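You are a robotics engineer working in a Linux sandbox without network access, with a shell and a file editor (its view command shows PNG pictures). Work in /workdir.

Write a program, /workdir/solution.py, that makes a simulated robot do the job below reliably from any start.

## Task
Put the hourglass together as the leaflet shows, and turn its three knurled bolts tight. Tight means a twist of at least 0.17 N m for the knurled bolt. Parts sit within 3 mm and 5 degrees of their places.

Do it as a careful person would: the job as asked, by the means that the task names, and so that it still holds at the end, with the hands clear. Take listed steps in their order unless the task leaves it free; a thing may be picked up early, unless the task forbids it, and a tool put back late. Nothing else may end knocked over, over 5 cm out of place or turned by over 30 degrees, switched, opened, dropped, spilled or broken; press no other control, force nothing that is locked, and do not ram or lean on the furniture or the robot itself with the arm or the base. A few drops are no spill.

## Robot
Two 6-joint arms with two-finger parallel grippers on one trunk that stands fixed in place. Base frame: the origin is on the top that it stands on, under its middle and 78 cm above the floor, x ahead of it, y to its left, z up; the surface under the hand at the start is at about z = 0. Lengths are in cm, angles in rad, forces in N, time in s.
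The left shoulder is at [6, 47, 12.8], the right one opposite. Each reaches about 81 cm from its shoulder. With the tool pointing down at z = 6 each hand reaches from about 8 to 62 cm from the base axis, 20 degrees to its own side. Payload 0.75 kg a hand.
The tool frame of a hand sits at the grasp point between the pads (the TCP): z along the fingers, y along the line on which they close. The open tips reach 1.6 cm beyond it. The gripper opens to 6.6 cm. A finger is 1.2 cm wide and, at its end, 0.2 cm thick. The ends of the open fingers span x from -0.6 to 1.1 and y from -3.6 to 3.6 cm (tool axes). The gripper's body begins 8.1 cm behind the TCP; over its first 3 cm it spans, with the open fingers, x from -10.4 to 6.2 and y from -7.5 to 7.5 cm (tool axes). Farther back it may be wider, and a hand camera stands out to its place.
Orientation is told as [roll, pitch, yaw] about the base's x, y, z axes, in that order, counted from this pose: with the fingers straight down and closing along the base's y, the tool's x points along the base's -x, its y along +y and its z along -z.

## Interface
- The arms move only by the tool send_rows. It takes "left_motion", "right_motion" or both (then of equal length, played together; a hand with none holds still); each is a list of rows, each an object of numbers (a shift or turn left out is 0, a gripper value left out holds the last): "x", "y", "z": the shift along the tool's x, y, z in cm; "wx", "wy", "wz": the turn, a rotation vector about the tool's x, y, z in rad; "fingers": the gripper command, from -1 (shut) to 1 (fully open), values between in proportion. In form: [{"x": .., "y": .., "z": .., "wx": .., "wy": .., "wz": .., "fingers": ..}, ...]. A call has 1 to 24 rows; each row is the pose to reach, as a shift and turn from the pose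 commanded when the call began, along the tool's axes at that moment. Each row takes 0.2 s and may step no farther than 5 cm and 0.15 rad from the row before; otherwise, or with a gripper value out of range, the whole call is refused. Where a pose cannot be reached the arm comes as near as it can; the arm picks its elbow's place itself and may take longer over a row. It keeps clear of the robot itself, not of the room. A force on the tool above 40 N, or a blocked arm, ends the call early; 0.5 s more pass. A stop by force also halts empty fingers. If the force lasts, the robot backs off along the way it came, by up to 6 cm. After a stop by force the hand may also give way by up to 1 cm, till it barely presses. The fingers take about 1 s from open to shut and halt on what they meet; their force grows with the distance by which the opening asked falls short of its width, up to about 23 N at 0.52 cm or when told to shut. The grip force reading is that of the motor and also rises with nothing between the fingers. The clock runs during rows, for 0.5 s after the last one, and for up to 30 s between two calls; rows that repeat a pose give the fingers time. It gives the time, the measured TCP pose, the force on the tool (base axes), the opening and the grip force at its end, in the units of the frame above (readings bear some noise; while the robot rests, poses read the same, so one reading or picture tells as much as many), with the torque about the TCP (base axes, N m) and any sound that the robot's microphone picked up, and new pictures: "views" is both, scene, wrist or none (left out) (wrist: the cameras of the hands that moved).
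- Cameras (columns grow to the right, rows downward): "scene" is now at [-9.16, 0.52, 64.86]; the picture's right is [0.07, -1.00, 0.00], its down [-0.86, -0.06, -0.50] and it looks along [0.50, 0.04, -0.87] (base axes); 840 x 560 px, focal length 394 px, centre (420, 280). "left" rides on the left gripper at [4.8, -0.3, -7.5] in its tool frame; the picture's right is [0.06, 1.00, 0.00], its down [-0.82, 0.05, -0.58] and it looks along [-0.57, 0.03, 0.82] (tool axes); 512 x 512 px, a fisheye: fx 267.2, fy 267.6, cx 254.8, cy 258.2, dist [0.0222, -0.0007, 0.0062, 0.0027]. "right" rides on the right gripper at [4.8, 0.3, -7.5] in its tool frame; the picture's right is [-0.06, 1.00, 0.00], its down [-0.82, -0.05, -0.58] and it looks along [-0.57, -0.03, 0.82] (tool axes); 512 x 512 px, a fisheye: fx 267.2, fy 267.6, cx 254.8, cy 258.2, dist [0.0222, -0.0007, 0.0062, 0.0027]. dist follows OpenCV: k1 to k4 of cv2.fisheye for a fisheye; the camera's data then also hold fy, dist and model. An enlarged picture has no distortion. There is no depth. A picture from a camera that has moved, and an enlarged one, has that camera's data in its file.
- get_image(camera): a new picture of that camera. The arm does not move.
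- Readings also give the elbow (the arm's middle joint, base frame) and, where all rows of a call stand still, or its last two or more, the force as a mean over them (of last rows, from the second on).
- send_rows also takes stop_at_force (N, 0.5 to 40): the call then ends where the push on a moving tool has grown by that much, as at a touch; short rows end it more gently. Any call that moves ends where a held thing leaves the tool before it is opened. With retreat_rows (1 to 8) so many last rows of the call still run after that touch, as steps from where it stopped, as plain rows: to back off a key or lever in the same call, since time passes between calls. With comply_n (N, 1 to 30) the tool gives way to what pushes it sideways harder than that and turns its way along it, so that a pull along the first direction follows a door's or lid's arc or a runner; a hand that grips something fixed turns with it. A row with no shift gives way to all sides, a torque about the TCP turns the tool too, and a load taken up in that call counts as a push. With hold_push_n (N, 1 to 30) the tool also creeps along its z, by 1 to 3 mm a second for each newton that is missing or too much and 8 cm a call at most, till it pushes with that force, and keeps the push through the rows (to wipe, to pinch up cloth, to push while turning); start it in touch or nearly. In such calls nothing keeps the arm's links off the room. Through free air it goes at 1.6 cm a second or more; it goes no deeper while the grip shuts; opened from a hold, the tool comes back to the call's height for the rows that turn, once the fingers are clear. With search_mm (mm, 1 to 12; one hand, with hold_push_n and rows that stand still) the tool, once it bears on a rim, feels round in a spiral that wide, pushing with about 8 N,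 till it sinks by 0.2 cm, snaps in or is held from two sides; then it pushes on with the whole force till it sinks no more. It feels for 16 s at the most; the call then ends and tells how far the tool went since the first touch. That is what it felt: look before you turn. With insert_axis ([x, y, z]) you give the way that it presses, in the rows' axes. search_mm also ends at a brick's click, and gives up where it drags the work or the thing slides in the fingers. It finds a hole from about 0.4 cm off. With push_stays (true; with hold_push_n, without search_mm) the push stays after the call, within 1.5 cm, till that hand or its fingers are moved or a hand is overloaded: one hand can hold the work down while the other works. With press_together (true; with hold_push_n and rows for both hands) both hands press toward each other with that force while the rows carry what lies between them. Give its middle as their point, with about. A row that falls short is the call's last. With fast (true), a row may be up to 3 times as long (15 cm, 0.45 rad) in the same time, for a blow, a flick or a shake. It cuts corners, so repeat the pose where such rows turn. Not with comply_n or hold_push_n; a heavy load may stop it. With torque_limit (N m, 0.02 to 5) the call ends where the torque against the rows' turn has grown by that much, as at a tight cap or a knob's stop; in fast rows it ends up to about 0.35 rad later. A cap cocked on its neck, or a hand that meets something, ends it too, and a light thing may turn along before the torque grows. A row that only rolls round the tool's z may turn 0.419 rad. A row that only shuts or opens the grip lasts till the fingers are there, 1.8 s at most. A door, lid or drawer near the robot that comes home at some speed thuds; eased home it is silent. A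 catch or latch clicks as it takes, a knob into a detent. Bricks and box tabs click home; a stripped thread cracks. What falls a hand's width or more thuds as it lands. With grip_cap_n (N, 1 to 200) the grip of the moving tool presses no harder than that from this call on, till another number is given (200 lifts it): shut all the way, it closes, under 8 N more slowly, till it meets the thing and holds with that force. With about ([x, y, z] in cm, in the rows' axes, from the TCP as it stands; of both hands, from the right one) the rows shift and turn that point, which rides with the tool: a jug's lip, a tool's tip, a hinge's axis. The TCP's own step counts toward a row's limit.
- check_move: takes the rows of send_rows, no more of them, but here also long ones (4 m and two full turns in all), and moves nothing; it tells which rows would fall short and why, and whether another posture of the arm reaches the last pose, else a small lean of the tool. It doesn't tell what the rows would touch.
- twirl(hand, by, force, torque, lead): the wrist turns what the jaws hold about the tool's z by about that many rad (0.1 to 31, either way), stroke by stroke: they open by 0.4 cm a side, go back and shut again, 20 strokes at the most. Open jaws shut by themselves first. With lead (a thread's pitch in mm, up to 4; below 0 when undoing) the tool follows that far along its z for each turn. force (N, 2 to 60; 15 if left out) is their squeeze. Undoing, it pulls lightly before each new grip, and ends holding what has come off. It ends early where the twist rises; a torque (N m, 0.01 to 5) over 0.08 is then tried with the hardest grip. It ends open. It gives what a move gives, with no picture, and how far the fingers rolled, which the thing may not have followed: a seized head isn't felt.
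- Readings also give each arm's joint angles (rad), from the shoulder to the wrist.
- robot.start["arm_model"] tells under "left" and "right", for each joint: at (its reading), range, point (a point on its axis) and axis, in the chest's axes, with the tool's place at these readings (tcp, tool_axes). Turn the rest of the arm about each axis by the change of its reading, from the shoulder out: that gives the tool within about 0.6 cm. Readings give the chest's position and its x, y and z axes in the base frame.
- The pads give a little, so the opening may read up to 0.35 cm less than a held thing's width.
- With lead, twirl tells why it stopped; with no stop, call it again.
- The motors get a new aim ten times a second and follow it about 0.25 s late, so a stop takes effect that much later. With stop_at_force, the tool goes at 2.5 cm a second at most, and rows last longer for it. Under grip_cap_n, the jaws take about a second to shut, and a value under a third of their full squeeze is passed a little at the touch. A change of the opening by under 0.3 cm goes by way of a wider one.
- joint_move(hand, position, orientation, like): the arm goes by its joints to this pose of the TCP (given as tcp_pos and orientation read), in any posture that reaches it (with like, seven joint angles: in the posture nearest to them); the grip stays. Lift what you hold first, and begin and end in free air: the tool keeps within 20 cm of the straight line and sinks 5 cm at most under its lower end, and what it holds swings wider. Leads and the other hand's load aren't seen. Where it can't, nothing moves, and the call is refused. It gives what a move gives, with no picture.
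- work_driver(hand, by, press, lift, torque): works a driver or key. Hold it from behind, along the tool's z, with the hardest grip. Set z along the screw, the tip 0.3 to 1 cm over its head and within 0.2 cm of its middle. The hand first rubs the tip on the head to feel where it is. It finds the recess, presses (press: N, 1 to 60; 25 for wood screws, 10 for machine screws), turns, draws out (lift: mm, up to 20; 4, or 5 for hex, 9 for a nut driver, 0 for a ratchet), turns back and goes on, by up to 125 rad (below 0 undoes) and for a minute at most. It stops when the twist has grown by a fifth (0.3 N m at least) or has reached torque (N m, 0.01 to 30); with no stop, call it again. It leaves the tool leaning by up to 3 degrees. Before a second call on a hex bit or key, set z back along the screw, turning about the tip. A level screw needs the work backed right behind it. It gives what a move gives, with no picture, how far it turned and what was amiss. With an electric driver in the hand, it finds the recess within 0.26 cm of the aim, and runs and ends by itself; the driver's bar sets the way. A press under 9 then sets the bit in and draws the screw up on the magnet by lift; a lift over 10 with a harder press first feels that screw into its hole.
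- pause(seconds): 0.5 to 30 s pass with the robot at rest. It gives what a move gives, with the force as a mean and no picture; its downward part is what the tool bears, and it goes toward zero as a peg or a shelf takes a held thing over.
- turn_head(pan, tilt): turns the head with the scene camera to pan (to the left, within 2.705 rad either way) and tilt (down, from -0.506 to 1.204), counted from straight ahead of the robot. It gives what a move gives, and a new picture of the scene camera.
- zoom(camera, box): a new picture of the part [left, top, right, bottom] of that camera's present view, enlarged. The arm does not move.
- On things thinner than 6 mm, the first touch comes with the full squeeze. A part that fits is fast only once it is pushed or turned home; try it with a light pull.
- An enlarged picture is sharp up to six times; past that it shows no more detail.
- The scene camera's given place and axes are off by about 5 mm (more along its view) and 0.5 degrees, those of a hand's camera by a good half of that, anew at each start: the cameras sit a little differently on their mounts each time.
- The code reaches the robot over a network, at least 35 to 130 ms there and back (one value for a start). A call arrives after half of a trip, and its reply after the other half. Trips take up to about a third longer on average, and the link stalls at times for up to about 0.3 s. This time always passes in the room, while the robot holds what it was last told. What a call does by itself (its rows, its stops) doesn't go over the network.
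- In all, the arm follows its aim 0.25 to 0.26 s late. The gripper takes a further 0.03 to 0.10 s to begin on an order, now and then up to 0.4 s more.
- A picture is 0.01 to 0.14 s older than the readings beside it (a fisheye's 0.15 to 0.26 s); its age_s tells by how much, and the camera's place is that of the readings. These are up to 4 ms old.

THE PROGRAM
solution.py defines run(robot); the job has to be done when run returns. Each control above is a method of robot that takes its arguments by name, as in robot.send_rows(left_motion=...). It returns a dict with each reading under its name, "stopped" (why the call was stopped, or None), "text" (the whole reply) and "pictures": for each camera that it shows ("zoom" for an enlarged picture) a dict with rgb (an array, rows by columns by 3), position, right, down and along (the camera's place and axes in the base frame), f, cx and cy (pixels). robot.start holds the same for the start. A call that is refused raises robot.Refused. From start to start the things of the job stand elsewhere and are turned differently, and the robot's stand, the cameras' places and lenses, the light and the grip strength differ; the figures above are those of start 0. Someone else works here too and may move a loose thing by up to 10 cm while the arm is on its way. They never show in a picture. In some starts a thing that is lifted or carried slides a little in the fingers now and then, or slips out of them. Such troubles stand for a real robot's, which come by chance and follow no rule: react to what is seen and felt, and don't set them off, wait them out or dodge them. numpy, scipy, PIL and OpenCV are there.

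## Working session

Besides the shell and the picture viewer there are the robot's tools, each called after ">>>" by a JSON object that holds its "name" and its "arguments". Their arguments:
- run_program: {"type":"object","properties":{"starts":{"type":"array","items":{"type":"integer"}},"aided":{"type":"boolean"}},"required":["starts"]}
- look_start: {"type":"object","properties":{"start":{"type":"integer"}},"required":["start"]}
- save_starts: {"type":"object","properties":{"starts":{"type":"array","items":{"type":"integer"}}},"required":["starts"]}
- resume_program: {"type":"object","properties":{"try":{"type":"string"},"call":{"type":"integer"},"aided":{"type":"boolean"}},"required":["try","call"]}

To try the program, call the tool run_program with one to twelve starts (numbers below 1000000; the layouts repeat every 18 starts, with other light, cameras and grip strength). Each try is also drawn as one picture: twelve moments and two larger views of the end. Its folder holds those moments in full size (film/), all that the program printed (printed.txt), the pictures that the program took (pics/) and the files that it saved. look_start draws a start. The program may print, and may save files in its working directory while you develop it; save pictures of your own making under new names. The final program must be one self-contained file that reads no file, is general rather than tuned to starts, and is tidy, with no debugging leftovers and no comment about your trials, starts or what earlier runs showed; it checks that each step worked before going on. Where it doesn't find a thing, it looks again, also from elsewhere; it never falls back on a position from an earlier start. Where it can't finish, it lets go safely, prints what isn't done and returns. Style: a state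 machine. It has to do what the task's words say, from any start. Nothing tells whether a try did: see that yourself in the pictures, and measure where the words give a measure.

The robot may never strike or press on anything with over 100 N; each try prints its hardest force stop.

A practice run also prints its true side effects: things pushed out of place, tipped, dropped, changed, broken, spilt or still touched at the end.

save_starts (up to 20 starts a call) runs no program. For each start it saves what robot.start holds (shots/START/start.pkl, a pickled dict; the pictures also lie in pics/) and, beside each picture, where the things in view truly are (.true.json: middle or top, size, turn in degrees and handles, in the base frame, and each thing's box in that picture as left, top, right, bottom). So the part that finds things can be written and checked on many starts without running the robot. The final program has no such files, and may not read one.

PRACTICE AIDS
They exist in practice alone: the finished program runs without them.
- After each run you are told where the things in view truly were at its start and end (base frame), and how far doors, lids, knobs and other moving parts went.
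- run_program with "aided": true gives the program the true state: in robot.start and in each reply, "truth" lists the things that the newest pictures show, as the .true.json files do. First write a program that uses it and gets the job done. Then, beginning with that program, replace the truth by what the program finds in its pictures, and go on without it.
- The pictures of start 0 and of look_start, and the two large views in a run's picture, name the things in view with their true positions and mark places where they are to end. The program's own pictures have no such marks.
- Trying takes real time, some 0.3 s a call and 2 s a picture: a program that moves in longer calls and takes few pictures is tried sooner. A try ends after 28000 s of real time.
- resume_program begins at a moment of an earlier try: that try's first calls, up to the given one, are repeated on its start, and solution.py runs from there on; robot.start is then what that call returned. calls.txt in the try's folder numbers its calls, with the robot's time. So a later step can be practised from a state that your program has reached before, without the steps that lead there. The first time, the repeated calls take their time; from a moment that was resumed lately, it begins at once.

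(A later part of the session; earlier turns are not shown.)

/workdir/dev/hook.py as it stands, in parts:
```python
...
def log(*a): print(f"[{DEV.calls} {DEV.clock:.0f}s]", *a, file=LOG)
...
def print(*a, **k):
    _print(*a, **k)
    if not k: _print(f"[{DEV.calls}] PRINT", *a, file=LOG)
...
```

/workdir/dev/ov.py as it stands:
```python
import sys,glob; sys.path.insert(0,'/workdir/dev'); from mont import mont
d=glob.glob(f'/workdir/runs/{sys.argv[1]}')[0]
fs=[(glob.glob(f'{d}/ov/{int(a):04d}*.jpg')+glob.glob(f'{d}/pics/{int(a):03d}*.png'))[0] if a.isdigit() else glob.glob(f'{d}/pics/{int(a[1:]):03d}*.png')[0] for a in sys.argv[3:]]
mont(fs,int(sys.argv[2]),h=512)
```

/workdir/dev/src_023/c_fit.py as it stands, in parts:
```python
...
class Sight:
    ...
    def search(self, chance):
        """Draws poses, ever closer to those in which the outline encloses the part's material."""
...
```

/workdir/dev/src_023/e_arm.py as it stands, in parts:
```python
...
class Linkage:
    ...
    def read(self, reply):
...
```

```bash
cd /workdir; grep -n -B22 -m1 "TROUBLE" runs/023_start1/log.txt | cut -c1-190; echo; grep -n -B25 -m1 "TROUBLE" runs/023_start10/log.txt | cut -c1-190;  grep -m11 "  part " runs/023_start6/log.txt
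```

```text
160-[63 110s] STATE release step 0 cpu 12 left cork ring 1
161-[64 113s]   NEWPOS dark cork ring [29.4 -1.2  2.6] yaw 32.0 tilt 0
162-[64 113s]   fingers l 5.40 -> 5.39 f 0.1 shift [-0.18 -0.13  0.02]
163-[65 116s]   move l n=5 tip [29.38 -1.49  5.42] err [-0.11 -0.08 -0.63] dq [ 1. 15. -5.  4.  1. -3.] F [ 0.1  1.1 -1.2] gap 5.39 0.0
164-[66 116s]   see l base 1: True n 183 sup 0.89 sur 0.7 dbt 3.1 off [0.03 0.02 0.02] [0.    0.    0.001] 
165-[66 116s]   see l cork ring 1: True n 86 sup 0.86 sur 0.8 dbt 2.4 off [-0.   -0.03 -0.02] [-0.009 -0.007 -0.   ] 
166-[67 116s]   see r base 1: True n 232 sup 0.93 sur 0.3 dbt 0.9 off [ 0. -0.  0.] [-0. -0. -0.] 
167-[67 116s]   see r cork ring 1: True n 63 sup 0.71 sur 0.6 dbt 1.4 off [-0.   -0.01 -0.02] [ 0.002 -0.001 -0.   ] 
168-[67 116s]   MISS [ 0.012 -0.036 -0.033] lean [-0.011  0.005]  True
169-[67 116s] STATE accept step 0 cpu 13 left cork ring 1
170-[67 116s] STATE choose step 0 cpu 13 left cork ring 1
171-[68 116s]   grasp left sand glass 1 tool z [-0.15 -0.26 -0.96] q [ 0.63 -0.49  2.45  0.32  1.19 -1.59]
172-[68 116s] STATE approach step 1 cpu 13 left sand glass 1
173-[69 122s]   move r n=17 tip [ 27.13 -36.17  25.52] err [-0.07 -0.07  0.05] dq [ 1. -4.  1. -3.  1.  4.] F [ 1.6 -0.2  1.6] gap 6.59 0.1
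174-[71 128s]   move l n=23 tip [18.47 30.53 13.56] err [ 0.09 -0.05 -0.09] dq [ 3.  5. -1. -3. -4.  9.] F [ 1.5 -1.2  0.6] gap 4.19 0.0
175-[72 128s]   see l sand glass 1: True n 242 sup 0.71 sur 2.4 dbt 1.9 off [ 0.08 -0.17  0.2 ] [-0.006 -0.     0.   ] (wide 0.66)
176-[73 131s]   move l n=2 tip [18.58 30.45 11.89] err [ 0.15 -0.03 -0.03] dq [-3.  5. -2. -0. -3.  2.] F [-0.5 -0.5  2.6] gap 4.19 0.1
177-[74 131s]   see l sand glass 1: True n 242 sup 0.72 sur 1.2 dbt 1.1 off [ 0.   -0.03  0.06] [-0.002  0.001  0.   ] 
178-[75 133s]   move l n=2 tip [18.41 30.43 10.26] err [-0.01 -0.05 -0.12] dq [-0.  8. -1.  3. -0. -5.] F [ 0.6 -1.4  1.3] gap 4.19 0.1
179-[76 133s]   see l sand glass 1: True n 229 sup 0.76 sur 1.1 dbt 1.2 off [ 0.05 -0.03  0.04] [-0.001 -0.     0.   ] 
180-[76 133s] STATE grip step 1 cpu 14 left sand glass 1
181-[77 134s]   fingers l 0.00 -> 3.43 f 33.1 shift [ 0.   -0.09  0.11]
182:[77 134s] TROUBLE the fingers did not close on the sand glass

851-[438 653s] STATE insert step 8 cpu 57 right knurled bolt 3
852-[439 657s]   move r n=8 tip [20.59  0.45 27.73] err [-0.08  0.33 -0.15] dq [  1.  11. -11.   7.   2.  -4.] F [1.  2.3 0.1] gap 2.35 31.3
853-[440 660s]   move r n=8 tip [20.8   0.23 25.  ] err [0.12 0.11 0.02] dq [-2.  4. -5.  1. -0.  2.] F [ 0.3  2.9 -0.1] gap 2.35 30.8
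854-[441 663s]   move r n=8 tip [20.6   0.18 22.21] err [-0.1   0.06  0.13] dq [ 2.  1. -6.  1.  6. -0.] F [0.4 0.7 0.8] gap 2.35 31.0
855-[442 666s]   move r n=8 tip [20.73  0.15 19.11] err [ 0.01  0.03 -0.06] dq [ 1.  2. -1. -5.  0. 10.] F [0.2 0.9 1.6] gap 2.35 30.7
856-[443 669s]   NEWPOS walnut pillar [22.8 -7.3  8.4] yaw -143.0 tilt 0
857-[443 669s]   move r n=8 tip [20.62  0.54 17.54] err [-0.12  0.43  1.26] dq [  4. -13. -13.   1.  -6.   5.] F [-2.4 -0.6 12.6] gap 2.37 31.4
858-[444 670s]   inch r want [ 0.   0.  -0.2] got [0.02 0.08 0.01] daim [ 0.  8.  0.  0. -1.  0.] dq [ 0. -1.  3. -1. -6.  1.] F 12.4 off 0.961 h -11.83
859-[445 672s]   inch r want [ 0.   0.  -0.2] got [ 0.01 -0.09 -0.02] daim [ 0.  4.  0.  0. -1.  0.] dq [ -3.   1.  -2.   8.   5. -11.] F 12.0 off 0.866 h -11.85
860-[446 673s]   inch r want [ 0.   0.  -0.2] got [-0.    0.04  0.  ] daim [ 0.  4.  0.  0. -1.  0.] dq [ 0. -1.  2. -1. -3.  1.] F 13.4 off 0.905 h -11.84
861-[447 673s]   see r base 1: True n 77 sup 0.71 sur 3.3 dbt 2.8 off [-0.33  0.23 -0.05] [ 0.003  0.005 -0.001] (wide 0.71)
862-[447 673s]   see r pillar 1: hidden
863-[447 673s]   see r pillar 3: True n 140 sup 0.63 sur 1.3 dbt 2.6 off [ 0.12  0.15 -0.01] [-0.022  0.015 -0.003] (wide 0.72)
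864-[447 673s]   see r pillar 2: False n 102 sup 0.42 sur 1.4 dbt 6.9 off [-0.07 -0.15  0.01] [ 0.021 -0.012 -0.001] (wide 0.45)
865-[447 673s]   see r top plate 1: True n 183 sup 0.58 sur 1.6 dbt 6.2 off [-0.1  -0.07  0.01] [ 0.001  0.001 -0.04 ] (wide 0.61)
866-[447 673s]   see r knurled bolt 3: False n 41 sup 0.27 sur 0.4 dbt 0.9 off [0.   0.   0.01] [-0.  0.  0.] (wide 0.79)
867-[448 673s]   see l base 1: False n 26 sup 0.30 sur 2.0 dbt 3.5 off [-0.15  0.07 -0.12] [ 0.002  0.003 -0.   ] (wide 0.42)
868-[448 673s]   see l pillar 1: True n 128 sup 0.80 sur 2.5 dbt 3.5 off [ 0.09 -0.2  -0.  ] [-0.006 -0.007 -0.007] 
869-[448 673s]   see l pillar 3: False n 72 sup 0.15 sur 1.4 dbt 1.6 off [ 0.04  0.03 -0.01] [-0.001  0.002 -0.003] (wide 0.31)
870-[448 673s]   see l pillar 2: True n 122 sup 0.54 sur 1.8 dbt 1.2 off [-0.06 -0.04  0.  ] [-0.003  0.002 -0.005] (wide 0.60)
871-[448 673s]   see l top plate 1: False n 181 sup 0.38 sur 2.8 dbt 1.2 off [ 0.03 -0.01 -0.1 ] [ 0.001 -0.     0.001] (wide 0.51)
872-[448 673s]   see l knurled bolt 3: False n 25 sup 0.16 sur 0.2 dbt 2.1 off [-0.    0.    0.01] [ 0.  0. -0.] (wide 0.44)
873-[448 673s]   MISS [0.329 0.811 1.274] lean [-0.017 -0.03 ]  False
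874-[448 673s] STATE peck step 8 cpu 59 right knurled bolt 3
875-[450 684s]   move r n=31 tip [20.96  1.07 28.45] err [ 0.19  0.1  -1.79] dq [-2. 25. 11. -2.  6.  2.] F [-1.7 -3.4 -4.1] gap 2.37 30.9
876:[450 684s] TROUBLE the right arm did not get where it was sent
[32 68s]   part base 1 [24.1 -5.5  1.2]
[32 68s]   part top plate 1 [43.4 -7.7  0.6]
[32 68s]   part pillar 1 [43.3 17.3  8.1]
[32 68s]   part pillar 2 [31.3 15.4  8.2]
[32 68s]   part pillar 3 [37.3 16.4  8.1]
[32 68s]   part knurled bolt 1 [ 38.3 -23.3   8.6]
[32 68s]   part knurled bolt 2 [ 26.6 -26.    8.5]
[32 68s]   part knurled bolt 3 None
[32 68s]   part sand glass 1 [13.5 25.9  5.7]
[32 68s]   part cork ring 1 [21.2 15.5  0.9]
[32 68s]   part cork ring 2 [34.9 29.8  0.8]
```

```bash
cd /workdir; cat > dev/t_tight.py <<'E'
import re,sys,glob,numpy as np
def parse(l):
    o=[(n,np.array(c.split(','),float),float(y)) for n,c,y in re.findall(r'(base|bolt) \[(.*?)\] (\S+) t',l)]
    b=[x for x in o if x[0]=='base']
    if not b: return None
    b=b[0]; out={}
    for n,c,y in o:
        if n=='bolt':
            a=np.degrees(np.arctan2(*(c-b[1])[1::-1]))-b[2]; out[int(round(a/120))%3]=((y-b[2])%360,c[2])
    return b,out
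for d in sys.argv[1:]:
    L=open(d+'/log.txt').read().split('\n'); first=None; tw=[]; prev=None; seq=[]
    for l in L:
        if 'TRUTH' in l:
            p=parse(l)
            if not p: continue
            if first is None: first=p
            if prev:
                ch=[k for k in p[1] if k in prev[1] and abs((p[1][k][0]-prev[1][k][0]+180)%360-180)>2.5]
                seq.append('{base %.0f %s}'%((p[0][2]-prev[0][2]+180)%360-180,' '.join('b%d:%.0f'%(k,(first[1][k][0]-p[1][k][0])%360) for k in ch if k in first[1])))
            prev=p
        m=re.search(r'wring T (\S+)',l)
        if m: seq.append('w'+m[1])
        m=re.search(r'roll (0.[1-3]\d) .* T \[.* (\S+?) *\] F',l)
        if m and float(m[2])>0.075: seq.append('r'+m[2])
        if 'STATE reach_head' in l: seq.append('\n   ')
    print(d,' '.join(seq))
E
python3 dev/t_tight.py runs/022_start2 runs/022_start7 runs/023_start*
```

```text
runs/022_start2 
    r0.1 r0.12 r0.09 r0.19 {base 3 b1:352} w0.17 w0.32 {base 0 } 
    {base 0 } r0.09 r0.09 r0.13 r0.28 {base -4 b2:334} w0.17 w0.29 {base 0 } 
    {base 0 } r0.08 r0.12 r0.27 {base -11 b0:332} w0.21 w0.22 w0.34 {base -1 }
runs/022_start7 
    r0.13 r0.15 {base 4 b2:323} w0.17 w0.25 w0.31 {base 0 b2:329} 
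    {base 0 } r0.09 r0.08 r0.08 r0.23 {base -10 b0:328} w0.26 w0.32 {base 0 b0:335} 
    {base 0 } r0.1 r0.27 {base -7 b1:331} w0.35 {base 0 b1:335}
runs/023_start1 
    r0.09 r0.19 {base 3 b1:327} w0.32 {base 0 b1:333} 
    {base 0 } r0.12 r0.25 {base 2 b2:328} w0.30 {base 0 b2:334} 
    {base 0 } r0.09 r0.11 r0.25 {base -6 b0:329} w0.35 {base 0 b0:335}
runs/023_start10 
    r0.08 r0.1 r0.23 {base 2 b2:327} w0.25 w0.25 w0.12 w0.24 w0.33 {base -1 b2:335} 
    {base 0 } 
    {base -34 b0:119 b1:50} r0.1 r0.15 {base -1 b0:324} w0.23 w0.28 {base 0 b0:333} 
    {base 0 } r0.08 r0.17 {base 0 b1:323} w0.22 w0.24 w0.30 {base 0 b1:336}
runs/023_start12 
    r0.08 r0.1 r0.24 {base 2 b1:327} w0.31 {base -1 b1:330} 
    {base 0 } r0.08 r0.09 r0.26 {base -5 b2:346} w0.35 {base -1 b2:351} 
    {base 0 } r0.08 r0.13 r0.29 {base -15 b0:333} w0.23 w0.14 w0.30 {base -1 b0:336}
runs/023_start13 
    r0.08 r0.13 r0.19 {base 2 b1:338} w0.23 w0.32 {base -1 b1:345} 
    {base 0 } r0.08 r0.1 r0.08 r0.19 {base -4 b2:339} w0.21 w0.25 w0.22 w0.14 w0.25 w0.23 {base -1 b2:348} w0.17 w0.29 {base 0 } 
    {base 0 } r0.08 r0.09 r0.17 {base -28 b0:325} w0.18 w0.14 w0.23 w0.23 w0.11 w0.15 {base 5 b0:333} w0.21 w0.19 w0.21 w0.28 {base 0 }
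runs/023_start3 
    r0.1 r0.12 {base -9 b1:326} w0.12 w0.19 w0.22 w0.26 w0.20 w0.15 {base -4 b1:345} w0.15 w0.25 w0.18 w0.10 w0.30 {base -2 } 
    {base 0 } r0.22 {base -1 b2:327} w0.26 w0.28 {base 0 b2:333} 
    {base 0 } r0.09 r0.19 {base -6 b0:337} w0.26 w0.25 w0.17 w0.20 w0.28 {base 0 b0:348}
runs/023_start4 
    r0.09 r0.2 {base -1 b1:325} w0.20 w0.29 {base 0 b1:329} 
    {base 0 } r0.19 {base 0 b2:342} w0.21 w0.15 w0.23 w0.34 {base 0 b2:352} 
    {base 0 } r0.08 r0.21 {base -7 b0:325} w0.24 w0.30 {base -1 b0:332}
runs/023_start6 
    r0.09 r0.11 r0.23 {base 9 b2:341} w0.27 {base 0 } w0.26 w0.30 {base 0 b2:348} 
    {base 0 } r0.08 r0.14 r0.31 {base -8 b0:335} w0.30 {base 0 } 
    {base 0 } r0.21 {base -3 b1:322} w0.29 {base 0 b1:328}
runs/023_start8 
    r0.14 r0.24 {base 5 b1:325} w0.22 w0.26 w0.23 w0.10 w0.24 w0.20 {base -1 b1:331} w0.10 w0.25 w0.25 w0.15 w0.17 w0.24 {base -1 } 
    {base 0 } r0.13 r0.16 {base -5 b2:324} w0.22 w0.31 {base 0 b2:331} 
    {base 0 } r0.08 r0.16 r0.21 {base -9 b0:333} w0.04 w0.17 w0.18 w0.12 w0.14 w0.21 {base 0 } w0.15 w0.19 w0.25 w0.17 w0.14 w0.27 {base 0 }
runs/023_start9 
    r0.13 r0.28 {base 1 } w0.29 {base -1 } 
    {base 0 } r0.14 r0.33 {base 11 b2:335} w0.39 {base 0 b2:338} 
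    {base 0 } r0.15 r0.35 {base -1 b0:337} w0.33 {base 0 }
```

```bash
cd /workdir; ls runs/023_start10/ov | grep "^04[34]"; python3 dev/ov.py 023_start10 2 436 437 447 448; grep -n "STATE carry step 8" -A8 runs/023_start10/log.txt | head -12 | cut -c1-190;  grep "grasp .*bolt" runs/023_start10/log.txt
```

```text
0430_left.jpg
0437_right.jpg
0438_left.jpg
0447_right.jpg
0448_left.jpg
788:[409 616s] STATE carry step 8 cpu 52 right knurled bolt 3
789-[410 616s]   see r knurled bolt 3: True n 168 sup 0.80 sur 0.7 dbt 4.9 off [0.1  0.06 0.03] [ 0.003 -0.006  0.   ] 
790-[412 620s]   move r n=14 tip [20.48  0.05 31.62] err [-0.13 -0.07  0.12] dq [ 2. -5.  4.  1. -2.  3.] F [-0.1 -2.3 -2.6] gap 2.35 31.1
791-[414 627s]   move l n=24 tip [13.67  6.72 21.12] err [-0.03 -0.09 -0.3 ] dq [-2.  7. -1.  5. -3. -1.] F [-0.8 -1.  -0.2] gap 6.6 0.0
792-[415 627s]   see r base 1: True n 39 sup 0.92 sur 0.7 dbt 1.9 off [-0.02 -0.11 -0.04] [-0.002  0.001 -0.   ] (wide 0.90)
793-[415 627s]   see r pillar 1: hidden
794-[415 627s]   see r pillar 3: True n 141 sup 0.74 sur 1.7 dbt 0.6 off [ 0.02 -0.06 -0.01] [ 0.007  0.    -0.002] 
795-[415 627s]   see r pillar 2: True n 80 sup 0.72 sur 1.6 dbt 1.7 off [-0.02 -0.04 -0.02] [ 0.005 -0.002 -0.001] 
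796-[415 627s]   see r top plate 1: True n 160 sup 0.94 sur 1.5 dbt 0.6 off [ 0.03  0.03 -0.02] [-0.     0.     0.002] 
--
958:[471 731s] STATE carry step 8 cpu 64 right knurled bolt 3
959-[472 731s]   see r knurled bolt 3: True n 168 sup 0.80 sur 2.2 dbt 0.9 off [-0.06  0.03 -0.01] [ 0.005  0.008 -0.   ] 
[345 511s]   grasp right knurled bolt 2 tool z [ 0.29  0.54 -0.79] q [ 0.92 -0.31  2.25  0.16  0.6  -0.22]
[399 595s]   grasp right knurled bolt 3 tool z [ 0.42  0.44 -0.8 ] q [ 0.86 -0.19  2.14 -0.07  0.61  0.14]
[588 938s]   grasp right knurled bolt 1 tool z [ 0.36  0.38 -0.85] q [ 0.71 -0.01  1.9   0.08  0.77 -0.11]
```

View /tmp/a.png

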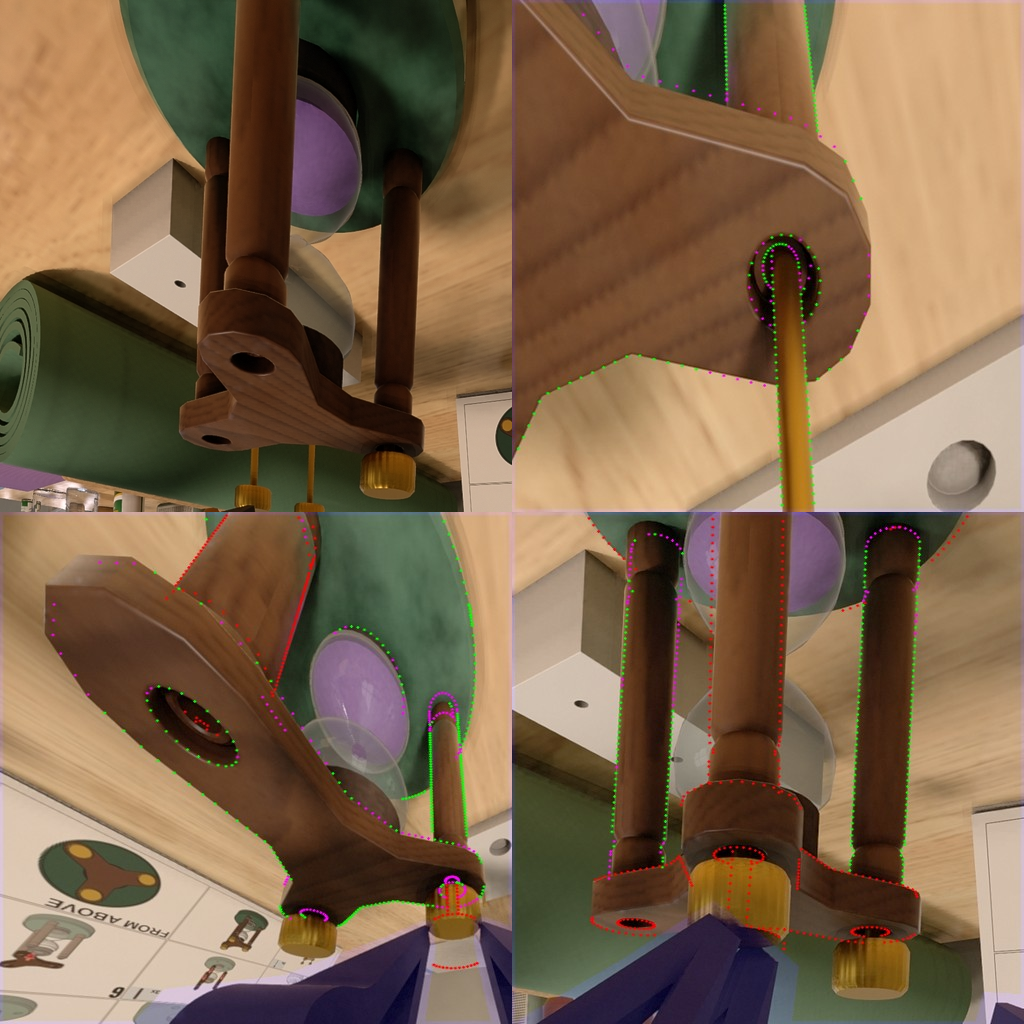

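```bash
cd /workdir; sed -n '876,1075p' runs/023_start10/log.txt | grep -v "see . \(pillar\|base\|top\|cork\|sand\)" | grep -v "  part " | cut -c1-175 | awk 'NR<24 || NR>48'
```

```text
[450 684s] TROUBLE the right arm did not get where it was sent
[450] PRINT setback at the bolt 2: the right arm did not get where it was sent
[450 684s] STATE recover step 8 cpu 59 right knurled bolt 3
[451 686s]   move r n=8 tip [21.21  1.19 30.35] err [ 0.26  0.12 -1.1 ] dq [-4. 17.  4.  0.  4. -1.] F [-1.2 -3.3 -4.4] gap 2.37 31.5
[452 690s]   move r n=9 tip [21.3   1.39 32.52] err [ 0.09  0.2  -0.83] dq [ 1. 16. -1. -3.  7.  1.] F [-1.1 -1.  -2.4] gap 2.37 31.4
[455 697s]   move r n=21 tip [ 28.89 -35.23  25.63] err [ 0.15  0.13 -0.14] dq [-1.  6.  0.  3. -5.  0.] F [ 1.  -0.2  0.3] gap 2.37 30.4
[457 703s]   move l n=24 tip [27.41 35.99 25.86] err [0.03 0.16 0.16] dq [-6. -1. -4. -0.  5. -9.] F [-2.4  1.4 -2.3] gap 6.6 0.1
[457 703s] STATE find_base step 8 cpu 60 right knurled bolt 3
[459 703s] STATE tour step 8 cpu 60 right knurled bolt 3
[460 707s]   move l n=9 tip [18.43 13.15 27.53] err [-0.1   0.12 -0.24] dq [ 6. -5. 13. -7. -6.  5.] F [-0.4  0.8 -2.3] gap 6.6 0.0
[462 711s]   move l n=12 tip [24.64  4.19 23.49] err [-0.26  0.02 -0.02] dq [ 5. -2.  4. -1.  1.  5.] F [-1.4  3.6 -2.2] gap 6.6 0.0
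[464 716s]   move l n=18 tip [18.8   2.45 23.33] err [-0.21  0.05 -0.1 ] dq [ 5. -4.  9. -2. -4.  3.] F [ 1.6 -3.9  1.3] gap 6.6 0.1
[467 722s]   move l n=23 tip [31.33 17.12 25.55] err [-0.16  0.08 -0.12] dq [ 3. -5.  9. -4. -3. -1.] F [ 1.1 -1.   0.8] gap 6.6 0.0
[469 728s]   move l n=18 tip [14.71 23.39 24.35] err [-0.03 -0.04 -0.33] dq [ 1.  3.  7.  1. -5. -4.] F [ 1.8 -1.6  1.8] gap 6.6 0.0
[471 731s]   move l n=10 tip [27.22 35.84 25.7 ] err [-0.16  0.   -0.01] dq [ 3. -0. -0. -1.  7.  4.] F [-2.   0.4 -1.4] gap 6.6 0.0
[471 731s] STATE survey step 8 cpu 60 right knurled bolt 3
[471 731s]   see l knurled bolt 1: True n 139 sup 0.73 sur 0.7 dbt 0.5 off [-0.04 -0.02 -0.01] [-0.     0.001 -0.001] 
[471 731s]   see l knurled bolt 1: True n 194 sup 0.79 sur 1.3 dbt 0.3 off [-0.    0.02 -0.05] [ 0.    -0.001 -0.001] 
[471 731s]   see l knurled bolt 1: False n 38 sup 0.00 sur 0.0 dbt 0.3 off [-0. -0.  0.] [ 0.  0. -0.] (wide 0.00)
[471 731s]   see l knurled bolt 1: True n 128 sup 0.97 sur 0.5 dbt 0.2 off [-0.   -0.    0.01] [ 0.    -0.001  0.   ] 
[471 731s]   see l knurled bolt 1: True n 186 sup 0.53 sur 0.4 dbt 0.1 off [ 0.01  0.   -0.01] [0. 0. 0.] (wide 0.57)
[471 731s]   see l knurled bolt 2: True n 46 sup 0.80 sur 1.1 dbt 0.8 off [ 0.03  0.01 -0.02] [-0.001  0.002 -0.   ] (wide 0.87)
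[471 731s]   see l knurled bolt 2: True n 49 sup 0.90 sur 1.5 dbt 0.4 off [-0.02 -0.01 -0.06] [ 0.001 -0.001 -0.   ] 
[490 771s]   inch r want [-0.08  0.24  0.38] got [-0.18  0.13  0.16] daim [ 0. -5.  0.  2. -6.  5.] dq [-1. -2. -1. 11. -2. -3.] F -1.5 off 0.140 h 0.88
[491 771s]   see r knurled bolt 3: True n 184 sup 0.92 sur 2.9 dbt 12.4 off [-0.13  1.   -0.18] [ 0.13  -0.013 -0.005] JOLT from 0.09
[492 771s]   see l knurled bolt 3: True n 176 sup 0.98 sur 2.8 dbt 8.5 off [-0.29 -0.85  0.1 ] [-0.106  0.075 -0.013] JOLT from 0.14
[492 771s]   MISS [-0.859  0.397 13.897] lean [0.09  0.039]  True
[493 774s]   move r n=6 tip [20.49  1.16 32.27] err [-0.15  0.07  0.41] dq [ 3. -4. -2.  2. -7.  5.] F [0.6 2.  0.9] gap 2.38 30.7
[494 776s]   inch r want [ 0.19 -0.28 -0.38] got [ 0.11 -0.36 -0.22] daim [ 0. 24.  0. -6. 11.  0.] dq [  4.  -0.   1. -21.  12.  13.] F 1.1 off 0.122 h 1.26
[495 776s]   see r knurled bolt 3: True n 176 sup 0.82 sur 4.3 dbt 3.5 off [-0.21  0.32  0.02] [ 0.022  0.009 -0.087] 
[496 776s]   see l knurled bolt 3: True n 176 sup 0.94 sur 1.3 dbt 1.0 off [ 0.02  0.   -0.08] [-0.002  0.002  0.009] 
[496 776s]   MISS [-0.323  0.621 14.325] lean [0.024 0.01 ]  True
[496 776s] STATE centre step 8 cpu 69 right knurled bolt 3
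[497 778s]   inch r want [ 0.47 -0.37 -0.4 ] got [ 0.29 -0.41 -0.49] daim [  0.   6.   0. -13.   7.  -7.] dq [ -3.   6.   0.   7.  10. -27.] F -1.0 off 0.178 h 0.73
[498 779s]   inch r want [ 0.17  0.03 -0.4 ] got [ 0.07  0.03 -0.29] daim [ 0.  9.  0. -5. -3.  0.] dq [ 2.  6.  1. -8. -2.  5.] F 1.4 off 0.098 h 0.45
[499 781s]   inch r want [ 0.1  -0.01 -0.25] got [ 0.18 -0.01 -0.27] daim [ 0.  5.  0. -3.  0.  0.] dq [-1.  4.  3. -8. -4.  3.] F 0.2 off 0.087 h 0.17
[500 782s]   inch r want [-0.09  0.01  0.03] got [-0.07  0.04 -0.1 ] daim [0. 0. 0. 5. 0. 0.] dq [ 1.  3. -1. -2.  0.  7.] F -0.4 off 0.044 h 0.07
[501 782s]   see r knurled bolt 3: True n 52 sup 1.00 sur 0.8 dbt 3.4 off [ 0.02  0.03 -0.01] [ 0.001 -0.     0.002] 
[502 782s]   see l knurled bolt 3: True n 29 sup 0.97 sur 0.2 dbt 5.8 off [-0.   -0.01 -0.01] [-0.001  0.001  0.   ] (wide 0.92)
[502 782s]   MISS [ 0.164  0.301 13.157] lean [0.01  0.043]  True
[503 784s]   inch r want [-0.04 -0.1   0.14] got [-0.09 -0.23 -0.15] daim [  0. -25.   0.   1.   4.   0.] dq [ 0.  0. -0.  2.  9. -0.] F -0.7 off 0.138 h -0.09
[504 786s]   inch r want [0.05 0.13 0.29] got [-0.02  0.12  0.04] daim [ 0. -4.  0. -4. -6.  4.] dq [-0. -0.  1.  2. -5. -2.] F -1.2 off 0.069 h -0.05
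[505 787s]   inch r want [0.07 0.02 0.25] got [0.08 0.08 0.29] daim [ 0. -4.  0. -2. -1.  0.] dq [-1. -5.  1. -2. -5. -0.] F 0.4 off 0.062 h 0.24
[506 787s]   see r knurled bolt 3: True n 52 sup 1.00 sur 0.8 dbt 3.3 off [ 0.02  0.03 -0.01] [ 0.002 -0.001  0.001] 
[507 787s]   see l knurled bolt 3: True n 30 sup 1.00 sur 0.2 dbt 5.3 off [-0.   -0.01 -0.01] [-0.001  0.001  0.   ] (wide 0.92)
[507 787s]   MISS [ 0.136  0.282 13.32 ] lean [0.01  0.039]  True
[508 789s]   inch r want [-0.02 -0.1  -0.02] got [ 0.01 -0.08 -0.01] daim [0. 0. 0. 0. 4. 0.] dq [ 0. -1. -0. -3.  3.  3.] F 0.7 off 0.039 h 0.21
[509 789s]   see r knurled bolt 3: True n 52 sup 1.00 sur 0.6 dbt 3.3 off [ 0.02  0.02 -0.01] [ 0.001 -0.001  0.001] 
[510 789s]   see l knurled bolt 3: True n 30 sup 1.00 sur 0.2 dbt 4.2 off [ 0. -0. -0.] [-0.001  0.001  0.   ] (wide 0.89)
[510 789s]   MISS [ 0.149  0.209 13.292] lean [0.01  0.041]  True
[510 789s] STATE enter step 8 cpu 71 right knurled bolt 3
[511 791s]   inch r want [-0.04 -0.04 -0.25] got [-0.19 -0.04 -0.09] daim [ 0. 26.  0.  3.  2.  0.] dq [1. 1. 0. 4. 3. 4.] F 0.5 off 0.149 h 0.10
[512 792s]   inch r want [ 0.15 -0.01 -0.25] got [ 0.18  0.01 -0.28] daim [ 0.  5.  0. -6.  0.  0.] dq [-0.  5.  3. -7. -4.  1.] F -2.0 off 0.033 h -0.18
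[513 794s]   inch r want [-0.03 -0.02 -0.25] got [-0.01 -0.03 -0.02] daim [0. 5. 0. 3. 1. 0.] dq [-0.  1. -1.  1.  2. -1.] F -0.4 off 0.025 h -0.20
[514 795s]   inch r want [-0.02  0.01 -0.25] got [-0.04  0.03 -0.31] daim [0. 5. 0. 0. 0. 0.] dq [ 2.  7. -2. -4.  2.  6.] F -1.6 off 0.022 h -0.51
[515 795s]   see r knurled bolt 3: True n 53 sup 1.00 sur 0.5 dbt 3.3 off [ 0.01  0.02 -0.  ] [ 0.001 -0.001  0.   ] 
[516 795s]   see l knurled bolt 3: True n 31 sup 1.00 sur 1.0 dbt 5.8 off [-0.06 -0.03 -0.03] [-0.003  0.003 -0.   ] (wide 1.00)
[516 795s]   MISS [ 0.043  0.131 12.557] lean [0.017 0.058]  True
[516 795s] STATE insert step 8 cpu 72 right knurled bolt 3
[517 799s]   move r n=9 tip [20.87  0.73 29.39] err [0.23 0.28 0.05] dq [-5.  9. -8.  6. -7. -9.] F [1.2 2.7 0.7] gap 2.38 30.9
[518 802s]   move r n=8 tip [20.65  0.52 26.58] err [0.03 0.11 0.14] dq [ 1.  2. -6. -3.  3. -2.] F [0.1 0.8 1.2] gap 2.38 31.4
[519 805s]   move r n=10 tip [20.73  0.46 23.55] err [0.13 0.08 0.02] dq [-1.  4. -6. -2.  5.  2.] F [0.6 0.4 0.4] gap 2.38 31.2
[520 811s]   move r n=20 tip [20.65  0.41 20.63] err [ 0.08  0.05 -0.  ] dq [ -2.   2.  -1. -10.  -4.   7.] F [-0.1  1.7  0.8] gap 2.38 31.2
[520 811s] TROUBLE the right arm cannot reach
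```

```bash
cd /workdir; awk '/STATE reach_head step 8/{f=1} f{print} /TROUBLE the bolt/{if(f)exit}' runs/023_start10/log.txt | grep -v "see . pillar" | cut -c1-175 | tail -62
```

```text
[782 1243s]   roll 2.40 lag [ -1. -12. -10.   1.   6.  -5.] T [ 0.1  -0.18  0.02] F [-0.2 -3.2  2.1] gap 2.4 
[783 1245s]   fingers l 3.67 -> 3.66 f 0.1 shift [-0.07  0.08 -0.08]
[783 1245s] STATE spin step 8 cpu 112 left knurled bolt 3
[784 1248s]   roll -4.80 lag [ -0. -11. -12.  -1.   4.   2.] T [ 0.11  0.05 -0.03] F [-0.4  0.   0.7] gap 3.66 
[785 1248s]   see l top plate 1: True n 74 sup 0.86 sur 0.3 dbt 3.3 off [-0.02  0.02 -0.01] [0.001 0.    0.001] 
[785 1248s]   see l base 1: True n 52 sup 0.98 sur 0.1 dbt 0.8 off [-0.    0.01 -0.  ] [0. 0. 0.] 
[785 1248s]   see l knurled bolt 3: True n 50 sup 0.76 sur 0.7 dbt 1.1 off [ 0.    0.   -0.06] [ 0.  0. -0.] (wide 0.78)
[785 1248s]   HEAD in tool [ 0.06 -0.06 -0.01] z -0.46 base [24.34 -2.8 ] 21.2
[786 1250s]   fingers l 0.00 -> 2.41 f 30.9 shift [ 0.07  0.   -0.02]
[788 1253s]   roll 2.40 lag [ -0. -12.  -8.   0.   6.  -8.] T [-0.06  0.06  0.04] F [ 0.6 -0.2  2.5] gap 2.41 
[789 1255s]   roll 2.40 lag [ -1. -13.  -7.  -0.  -2. -11.] T [ 0.07 -0.1   0.01] F [-0.9  0.5 -0.4] gap 2.4 
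[790 1257s]   fingers l 3.67 -> 3.72 f 0.0 shift [ 0.04  0.01 -0.  ]
[790 1257s] STATE spin step 8 cpu 113 left knurled bolt 3
[791 1260s]   roll -4.80 lag [  1. -14.  -8.  -3.   0.   7.] T [-0.07 -0.08  0.03] F [-1.6  3.3 -1.9] gap 3.72 
[792 1260s]   see l top plate 1: True n 75 sup 0.85 sur 1.0 dbt 3.3 off [-0.06  0.04 -0.02] [ 0.001  0.    -0.014] 
[792 1260s]   see l base 1: True n 52 sup 0.96 sur 0.2 dbt 0.8 off [-0.01 -0.01  0.  ] [-0.  0. -0.] 
[792 1260s]   see l knurled bolt 3: True n 50 sup 0.82 sur 0.8 dbt 1.2 off [-0.   -0.   -0.07] [ 0. -0. -0.] (wide 0.76)
[792 1260s]   HEAD in tool [ 0.03 -0.01 -0.1 ] z -0.52 base [24.31 -2.79] 20.5
[793 1262s]   fingers l 0.00 -> 2.36 f 30.6 shift [ 0.02 -0.01  0.  ]
[795 1266s]   roll 2.40 lag [  0. -13.  -5.  -0.  -0.  -9.] T [0.12 0.03 0.03] F [ 0.1 -2.5  8.4] gap 2.36 
[796 1268s]   roll 2.40 lag [  1. -12.  -7.  -1.   1.  -6.] T [0.33 0.11 0.03] F [-0.2 -2.1  9.2] gap 2.38 
[797 1269s]   fingers l 3.67 -> 3.66 f 0.0 shift [ 0.04 -0.01 -0.01]
[797 1269s] STATE spin step 8 cpu 114 left knurled bolt 3
[798 1272s]   roll -4.80 lag [  1. -14.  -8.   1.   1.   9.] T [0.02 0.03 0.01] F [1.  0.9 0.4] gap 3.66 
[799 1272s]   see l top plate 1: True n 74 sup 0.88 sur 0.7 dbt 3.4 off [-0.05  0.04 -0.03] [ 0.001  0.    -0.006] 
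[799 1272s]   see l base 1: True n 52 sup 0.98 sur 0.2 dbt 0.9 off [ 0.    0.01 -0.  ] [ 0. -0.  0.] 
[799 1272s]   see l knurled bolt 3: True n 50 sup 0.84 sur 0.8 dbt 1.2 off [-0.    0.   -0.07] [-0. -0. -0.] (wide 0.78)
[799 1272s]   HEAD in tool [ 0.05  0.04 -0.2 ] z -0.57 base [24.27 -2.78] 20.2
[800 1275s]   fingers l 0.00 -> 2.37 f 31.1 shift [-0.02  0.01 -0.01]
[802 1278s]   roll 2.40 lag [  1. -14.  -3.  -1.  -2.  -3.] T [-0.12 -0.24  0.01] F [-1.4  3.2  0.1] gap 2.37 
[803 1279s]   roll 0.30 lag [ -0. -14.  -3.   1.  -2.  -5.] T [-0.09 -0.29  0.06] F [-1.2  4.3 -0.3] gap 2.37 
[804 1280s]   roll 0.30 lag [ -1. -15.  -2.   1.  -3.  -9.] T [-0.03 -0.06  0.04] F [-2.1  0.9 -0.3] gap 2.37 
[805 1281s]   roll 0.30 lag [ -1. -16.   0.   1.  -6. -11.] T [ 0.06 -0.08  0.04] F [ 1.7 -2.5  5.1] gap 2.37 
[806 1282s]   roll 0.30 lag [ -1. -16.  -1.   1.  -4.  -8.] T [ 0.03 -0.08  0.06] F [ 0.4 -2.1  3.9] gap 2.37 
[807 1284s]   roll 0.30 lag [ -1. -16.  -1.   0.  -5. -10.] T [ 0.01 -0.09 -0.02] F [-1.   3.4  0.6] gap 2.37 
[808 1285s]   roll 0.30 lag [ -1. -17.   1.   1.  -8.  -8.] T [ 0.02 -0.06  0.  ] F [-2.4  3.1  0. ] gap 2.37 
[809 1286s]   roll 0.30 lag [ -1. -16.  -1.  -0.  -6.  -9.] T [0.18 0.1  0.06] F [-0.2 -1.1  6.1] gap 2.37 
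[810 1287s]   roll 0.30 lag [ -1. -17.   0.   1.  -8.  -7.] T [ 0.23 -0.07  0.06] F [0.8 1.7 8.8] gap 2.37 
[811 1288s]   fingers l 3.67 -> 3.67 f 0.0 shift [ 0.03 -0.09 -0.23]
[811 1288s] STATE spin step 8 cpu 114 left knurled bolt 3
[812 1292s]   NEWPOS hourglass base [22.8 -0.8  1.4] yaw 137.0 tilt 4
[812 1292s]   NEWPOS dark cork ring [23.5 -1.  13.5] yaw -180.0 tilt 4
[812 1292s]   NEWPOS dark cork ring [22.9 -0.8  2.8] yaw -58.0 tilt 4
[812 1292s]   NEWPOS sand glass [23.2 -0.9  8.1] yaw -38.0 tilt 4
[812 1292s]   NEWPOS walnut pillar [27.8 -1.9  8.3] yaw 166.0 tilt 4
[812 1292s]   NEWPOS walnut pillar [21.9  3.6  8.7] yaw -111.0 tilt 4
[812 1292s]   NEWPOS walnut pillar [20.1 -4.2  8.7] yaw -165.0 tilt 3
[812 1292s]   NEWPOS three-armed top plate [22.8 -1.7 15. ] yaw 136.0 tilt 4
[812 1292s]   NEWPOS knurled bolt [27.8 -1.9  9. ] yaw -96.0 tilt 4
[812 1292s]   NEWPOS knurled bolt [22.   3.5  9.5] yaw 152.0 tilt 4
[812 1292s]   NEWPOS knurled bolt [20.2 -4.3  9.9] yaw -159.0 tilt 4
[812 1292s]   roll -4.80 lag [-10. -12.  -6. -11.  -0.   5.] T [-0.09  0.05 -0.03] F [-2.3  2.  -0.1] gap 3.6 
[813 1292s]   see l top plate 1: False n 70 sup 0.09 sur 0.6 dbt 3.3 off [0.07 0.04 0.  ] [ 0.    -0.001 -0.   ] (wide 0.08)
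[813 1292s]   see l base 1: False n 67 sup 0.16 sur 0.9 dbt 1.8 off [ 0.13 -0.05  0.01] [-0.001 -0.001  0.001] (wide 0.57)
[813 1292s]   see l knurled bolt 3: False n 37 sup 0.03 sur 0.3 dbt 3.6 off [-0.03  0.02 -0.01] [ 0.    -0.     0.001] (wide 0.03)
[814 1292s]   see l top plate 1: False n 63 sup 0.11 sur 2.0 dbt 11.6 off [ 0.73 -0.5   0.02] [-0.001 -0.001 -0.048] (wide 0.11)
[814 1292s]   see l base 1: True n 126 sup 0.58 sur 4.8 dbt 5.7 off [-0.17  2.22 -0.  ] [ 0.002  0.    -0.07 ] (wide 0.58)
[814 1292s]   see l knurled bolt 3: False n 38 sup 0.05 sur 0.3 dbt 2.4 off [0.   0.01 0.02] [-0.002  0.    -0.   ] (wide 0.14)
[815 1292s]   see l top plate 1: False n 115 sup 0.34 sur 2.5 dbt 29.6 off [ 1.04 -0.17 -0.  ] [ 0.    -0.    -0.469] (wide 0.33)
[815 1292s]   see l base 1: True n 75 sup 0.89 sur 0.4 dbt 14.1 off [-0.   -0.01  0.03] [-0.    -0.    -0.002] 
[815 1292s]   see l knurled bolt 3: False n 62 sup 0.13 sur 2.9 dbt 12.7 off [2.55 0.68 0.  ] [-0.002  0.001 -0.572] (wide 0.40)
[815 1292s] TROUBLE the bolt's head is not to be seen
```

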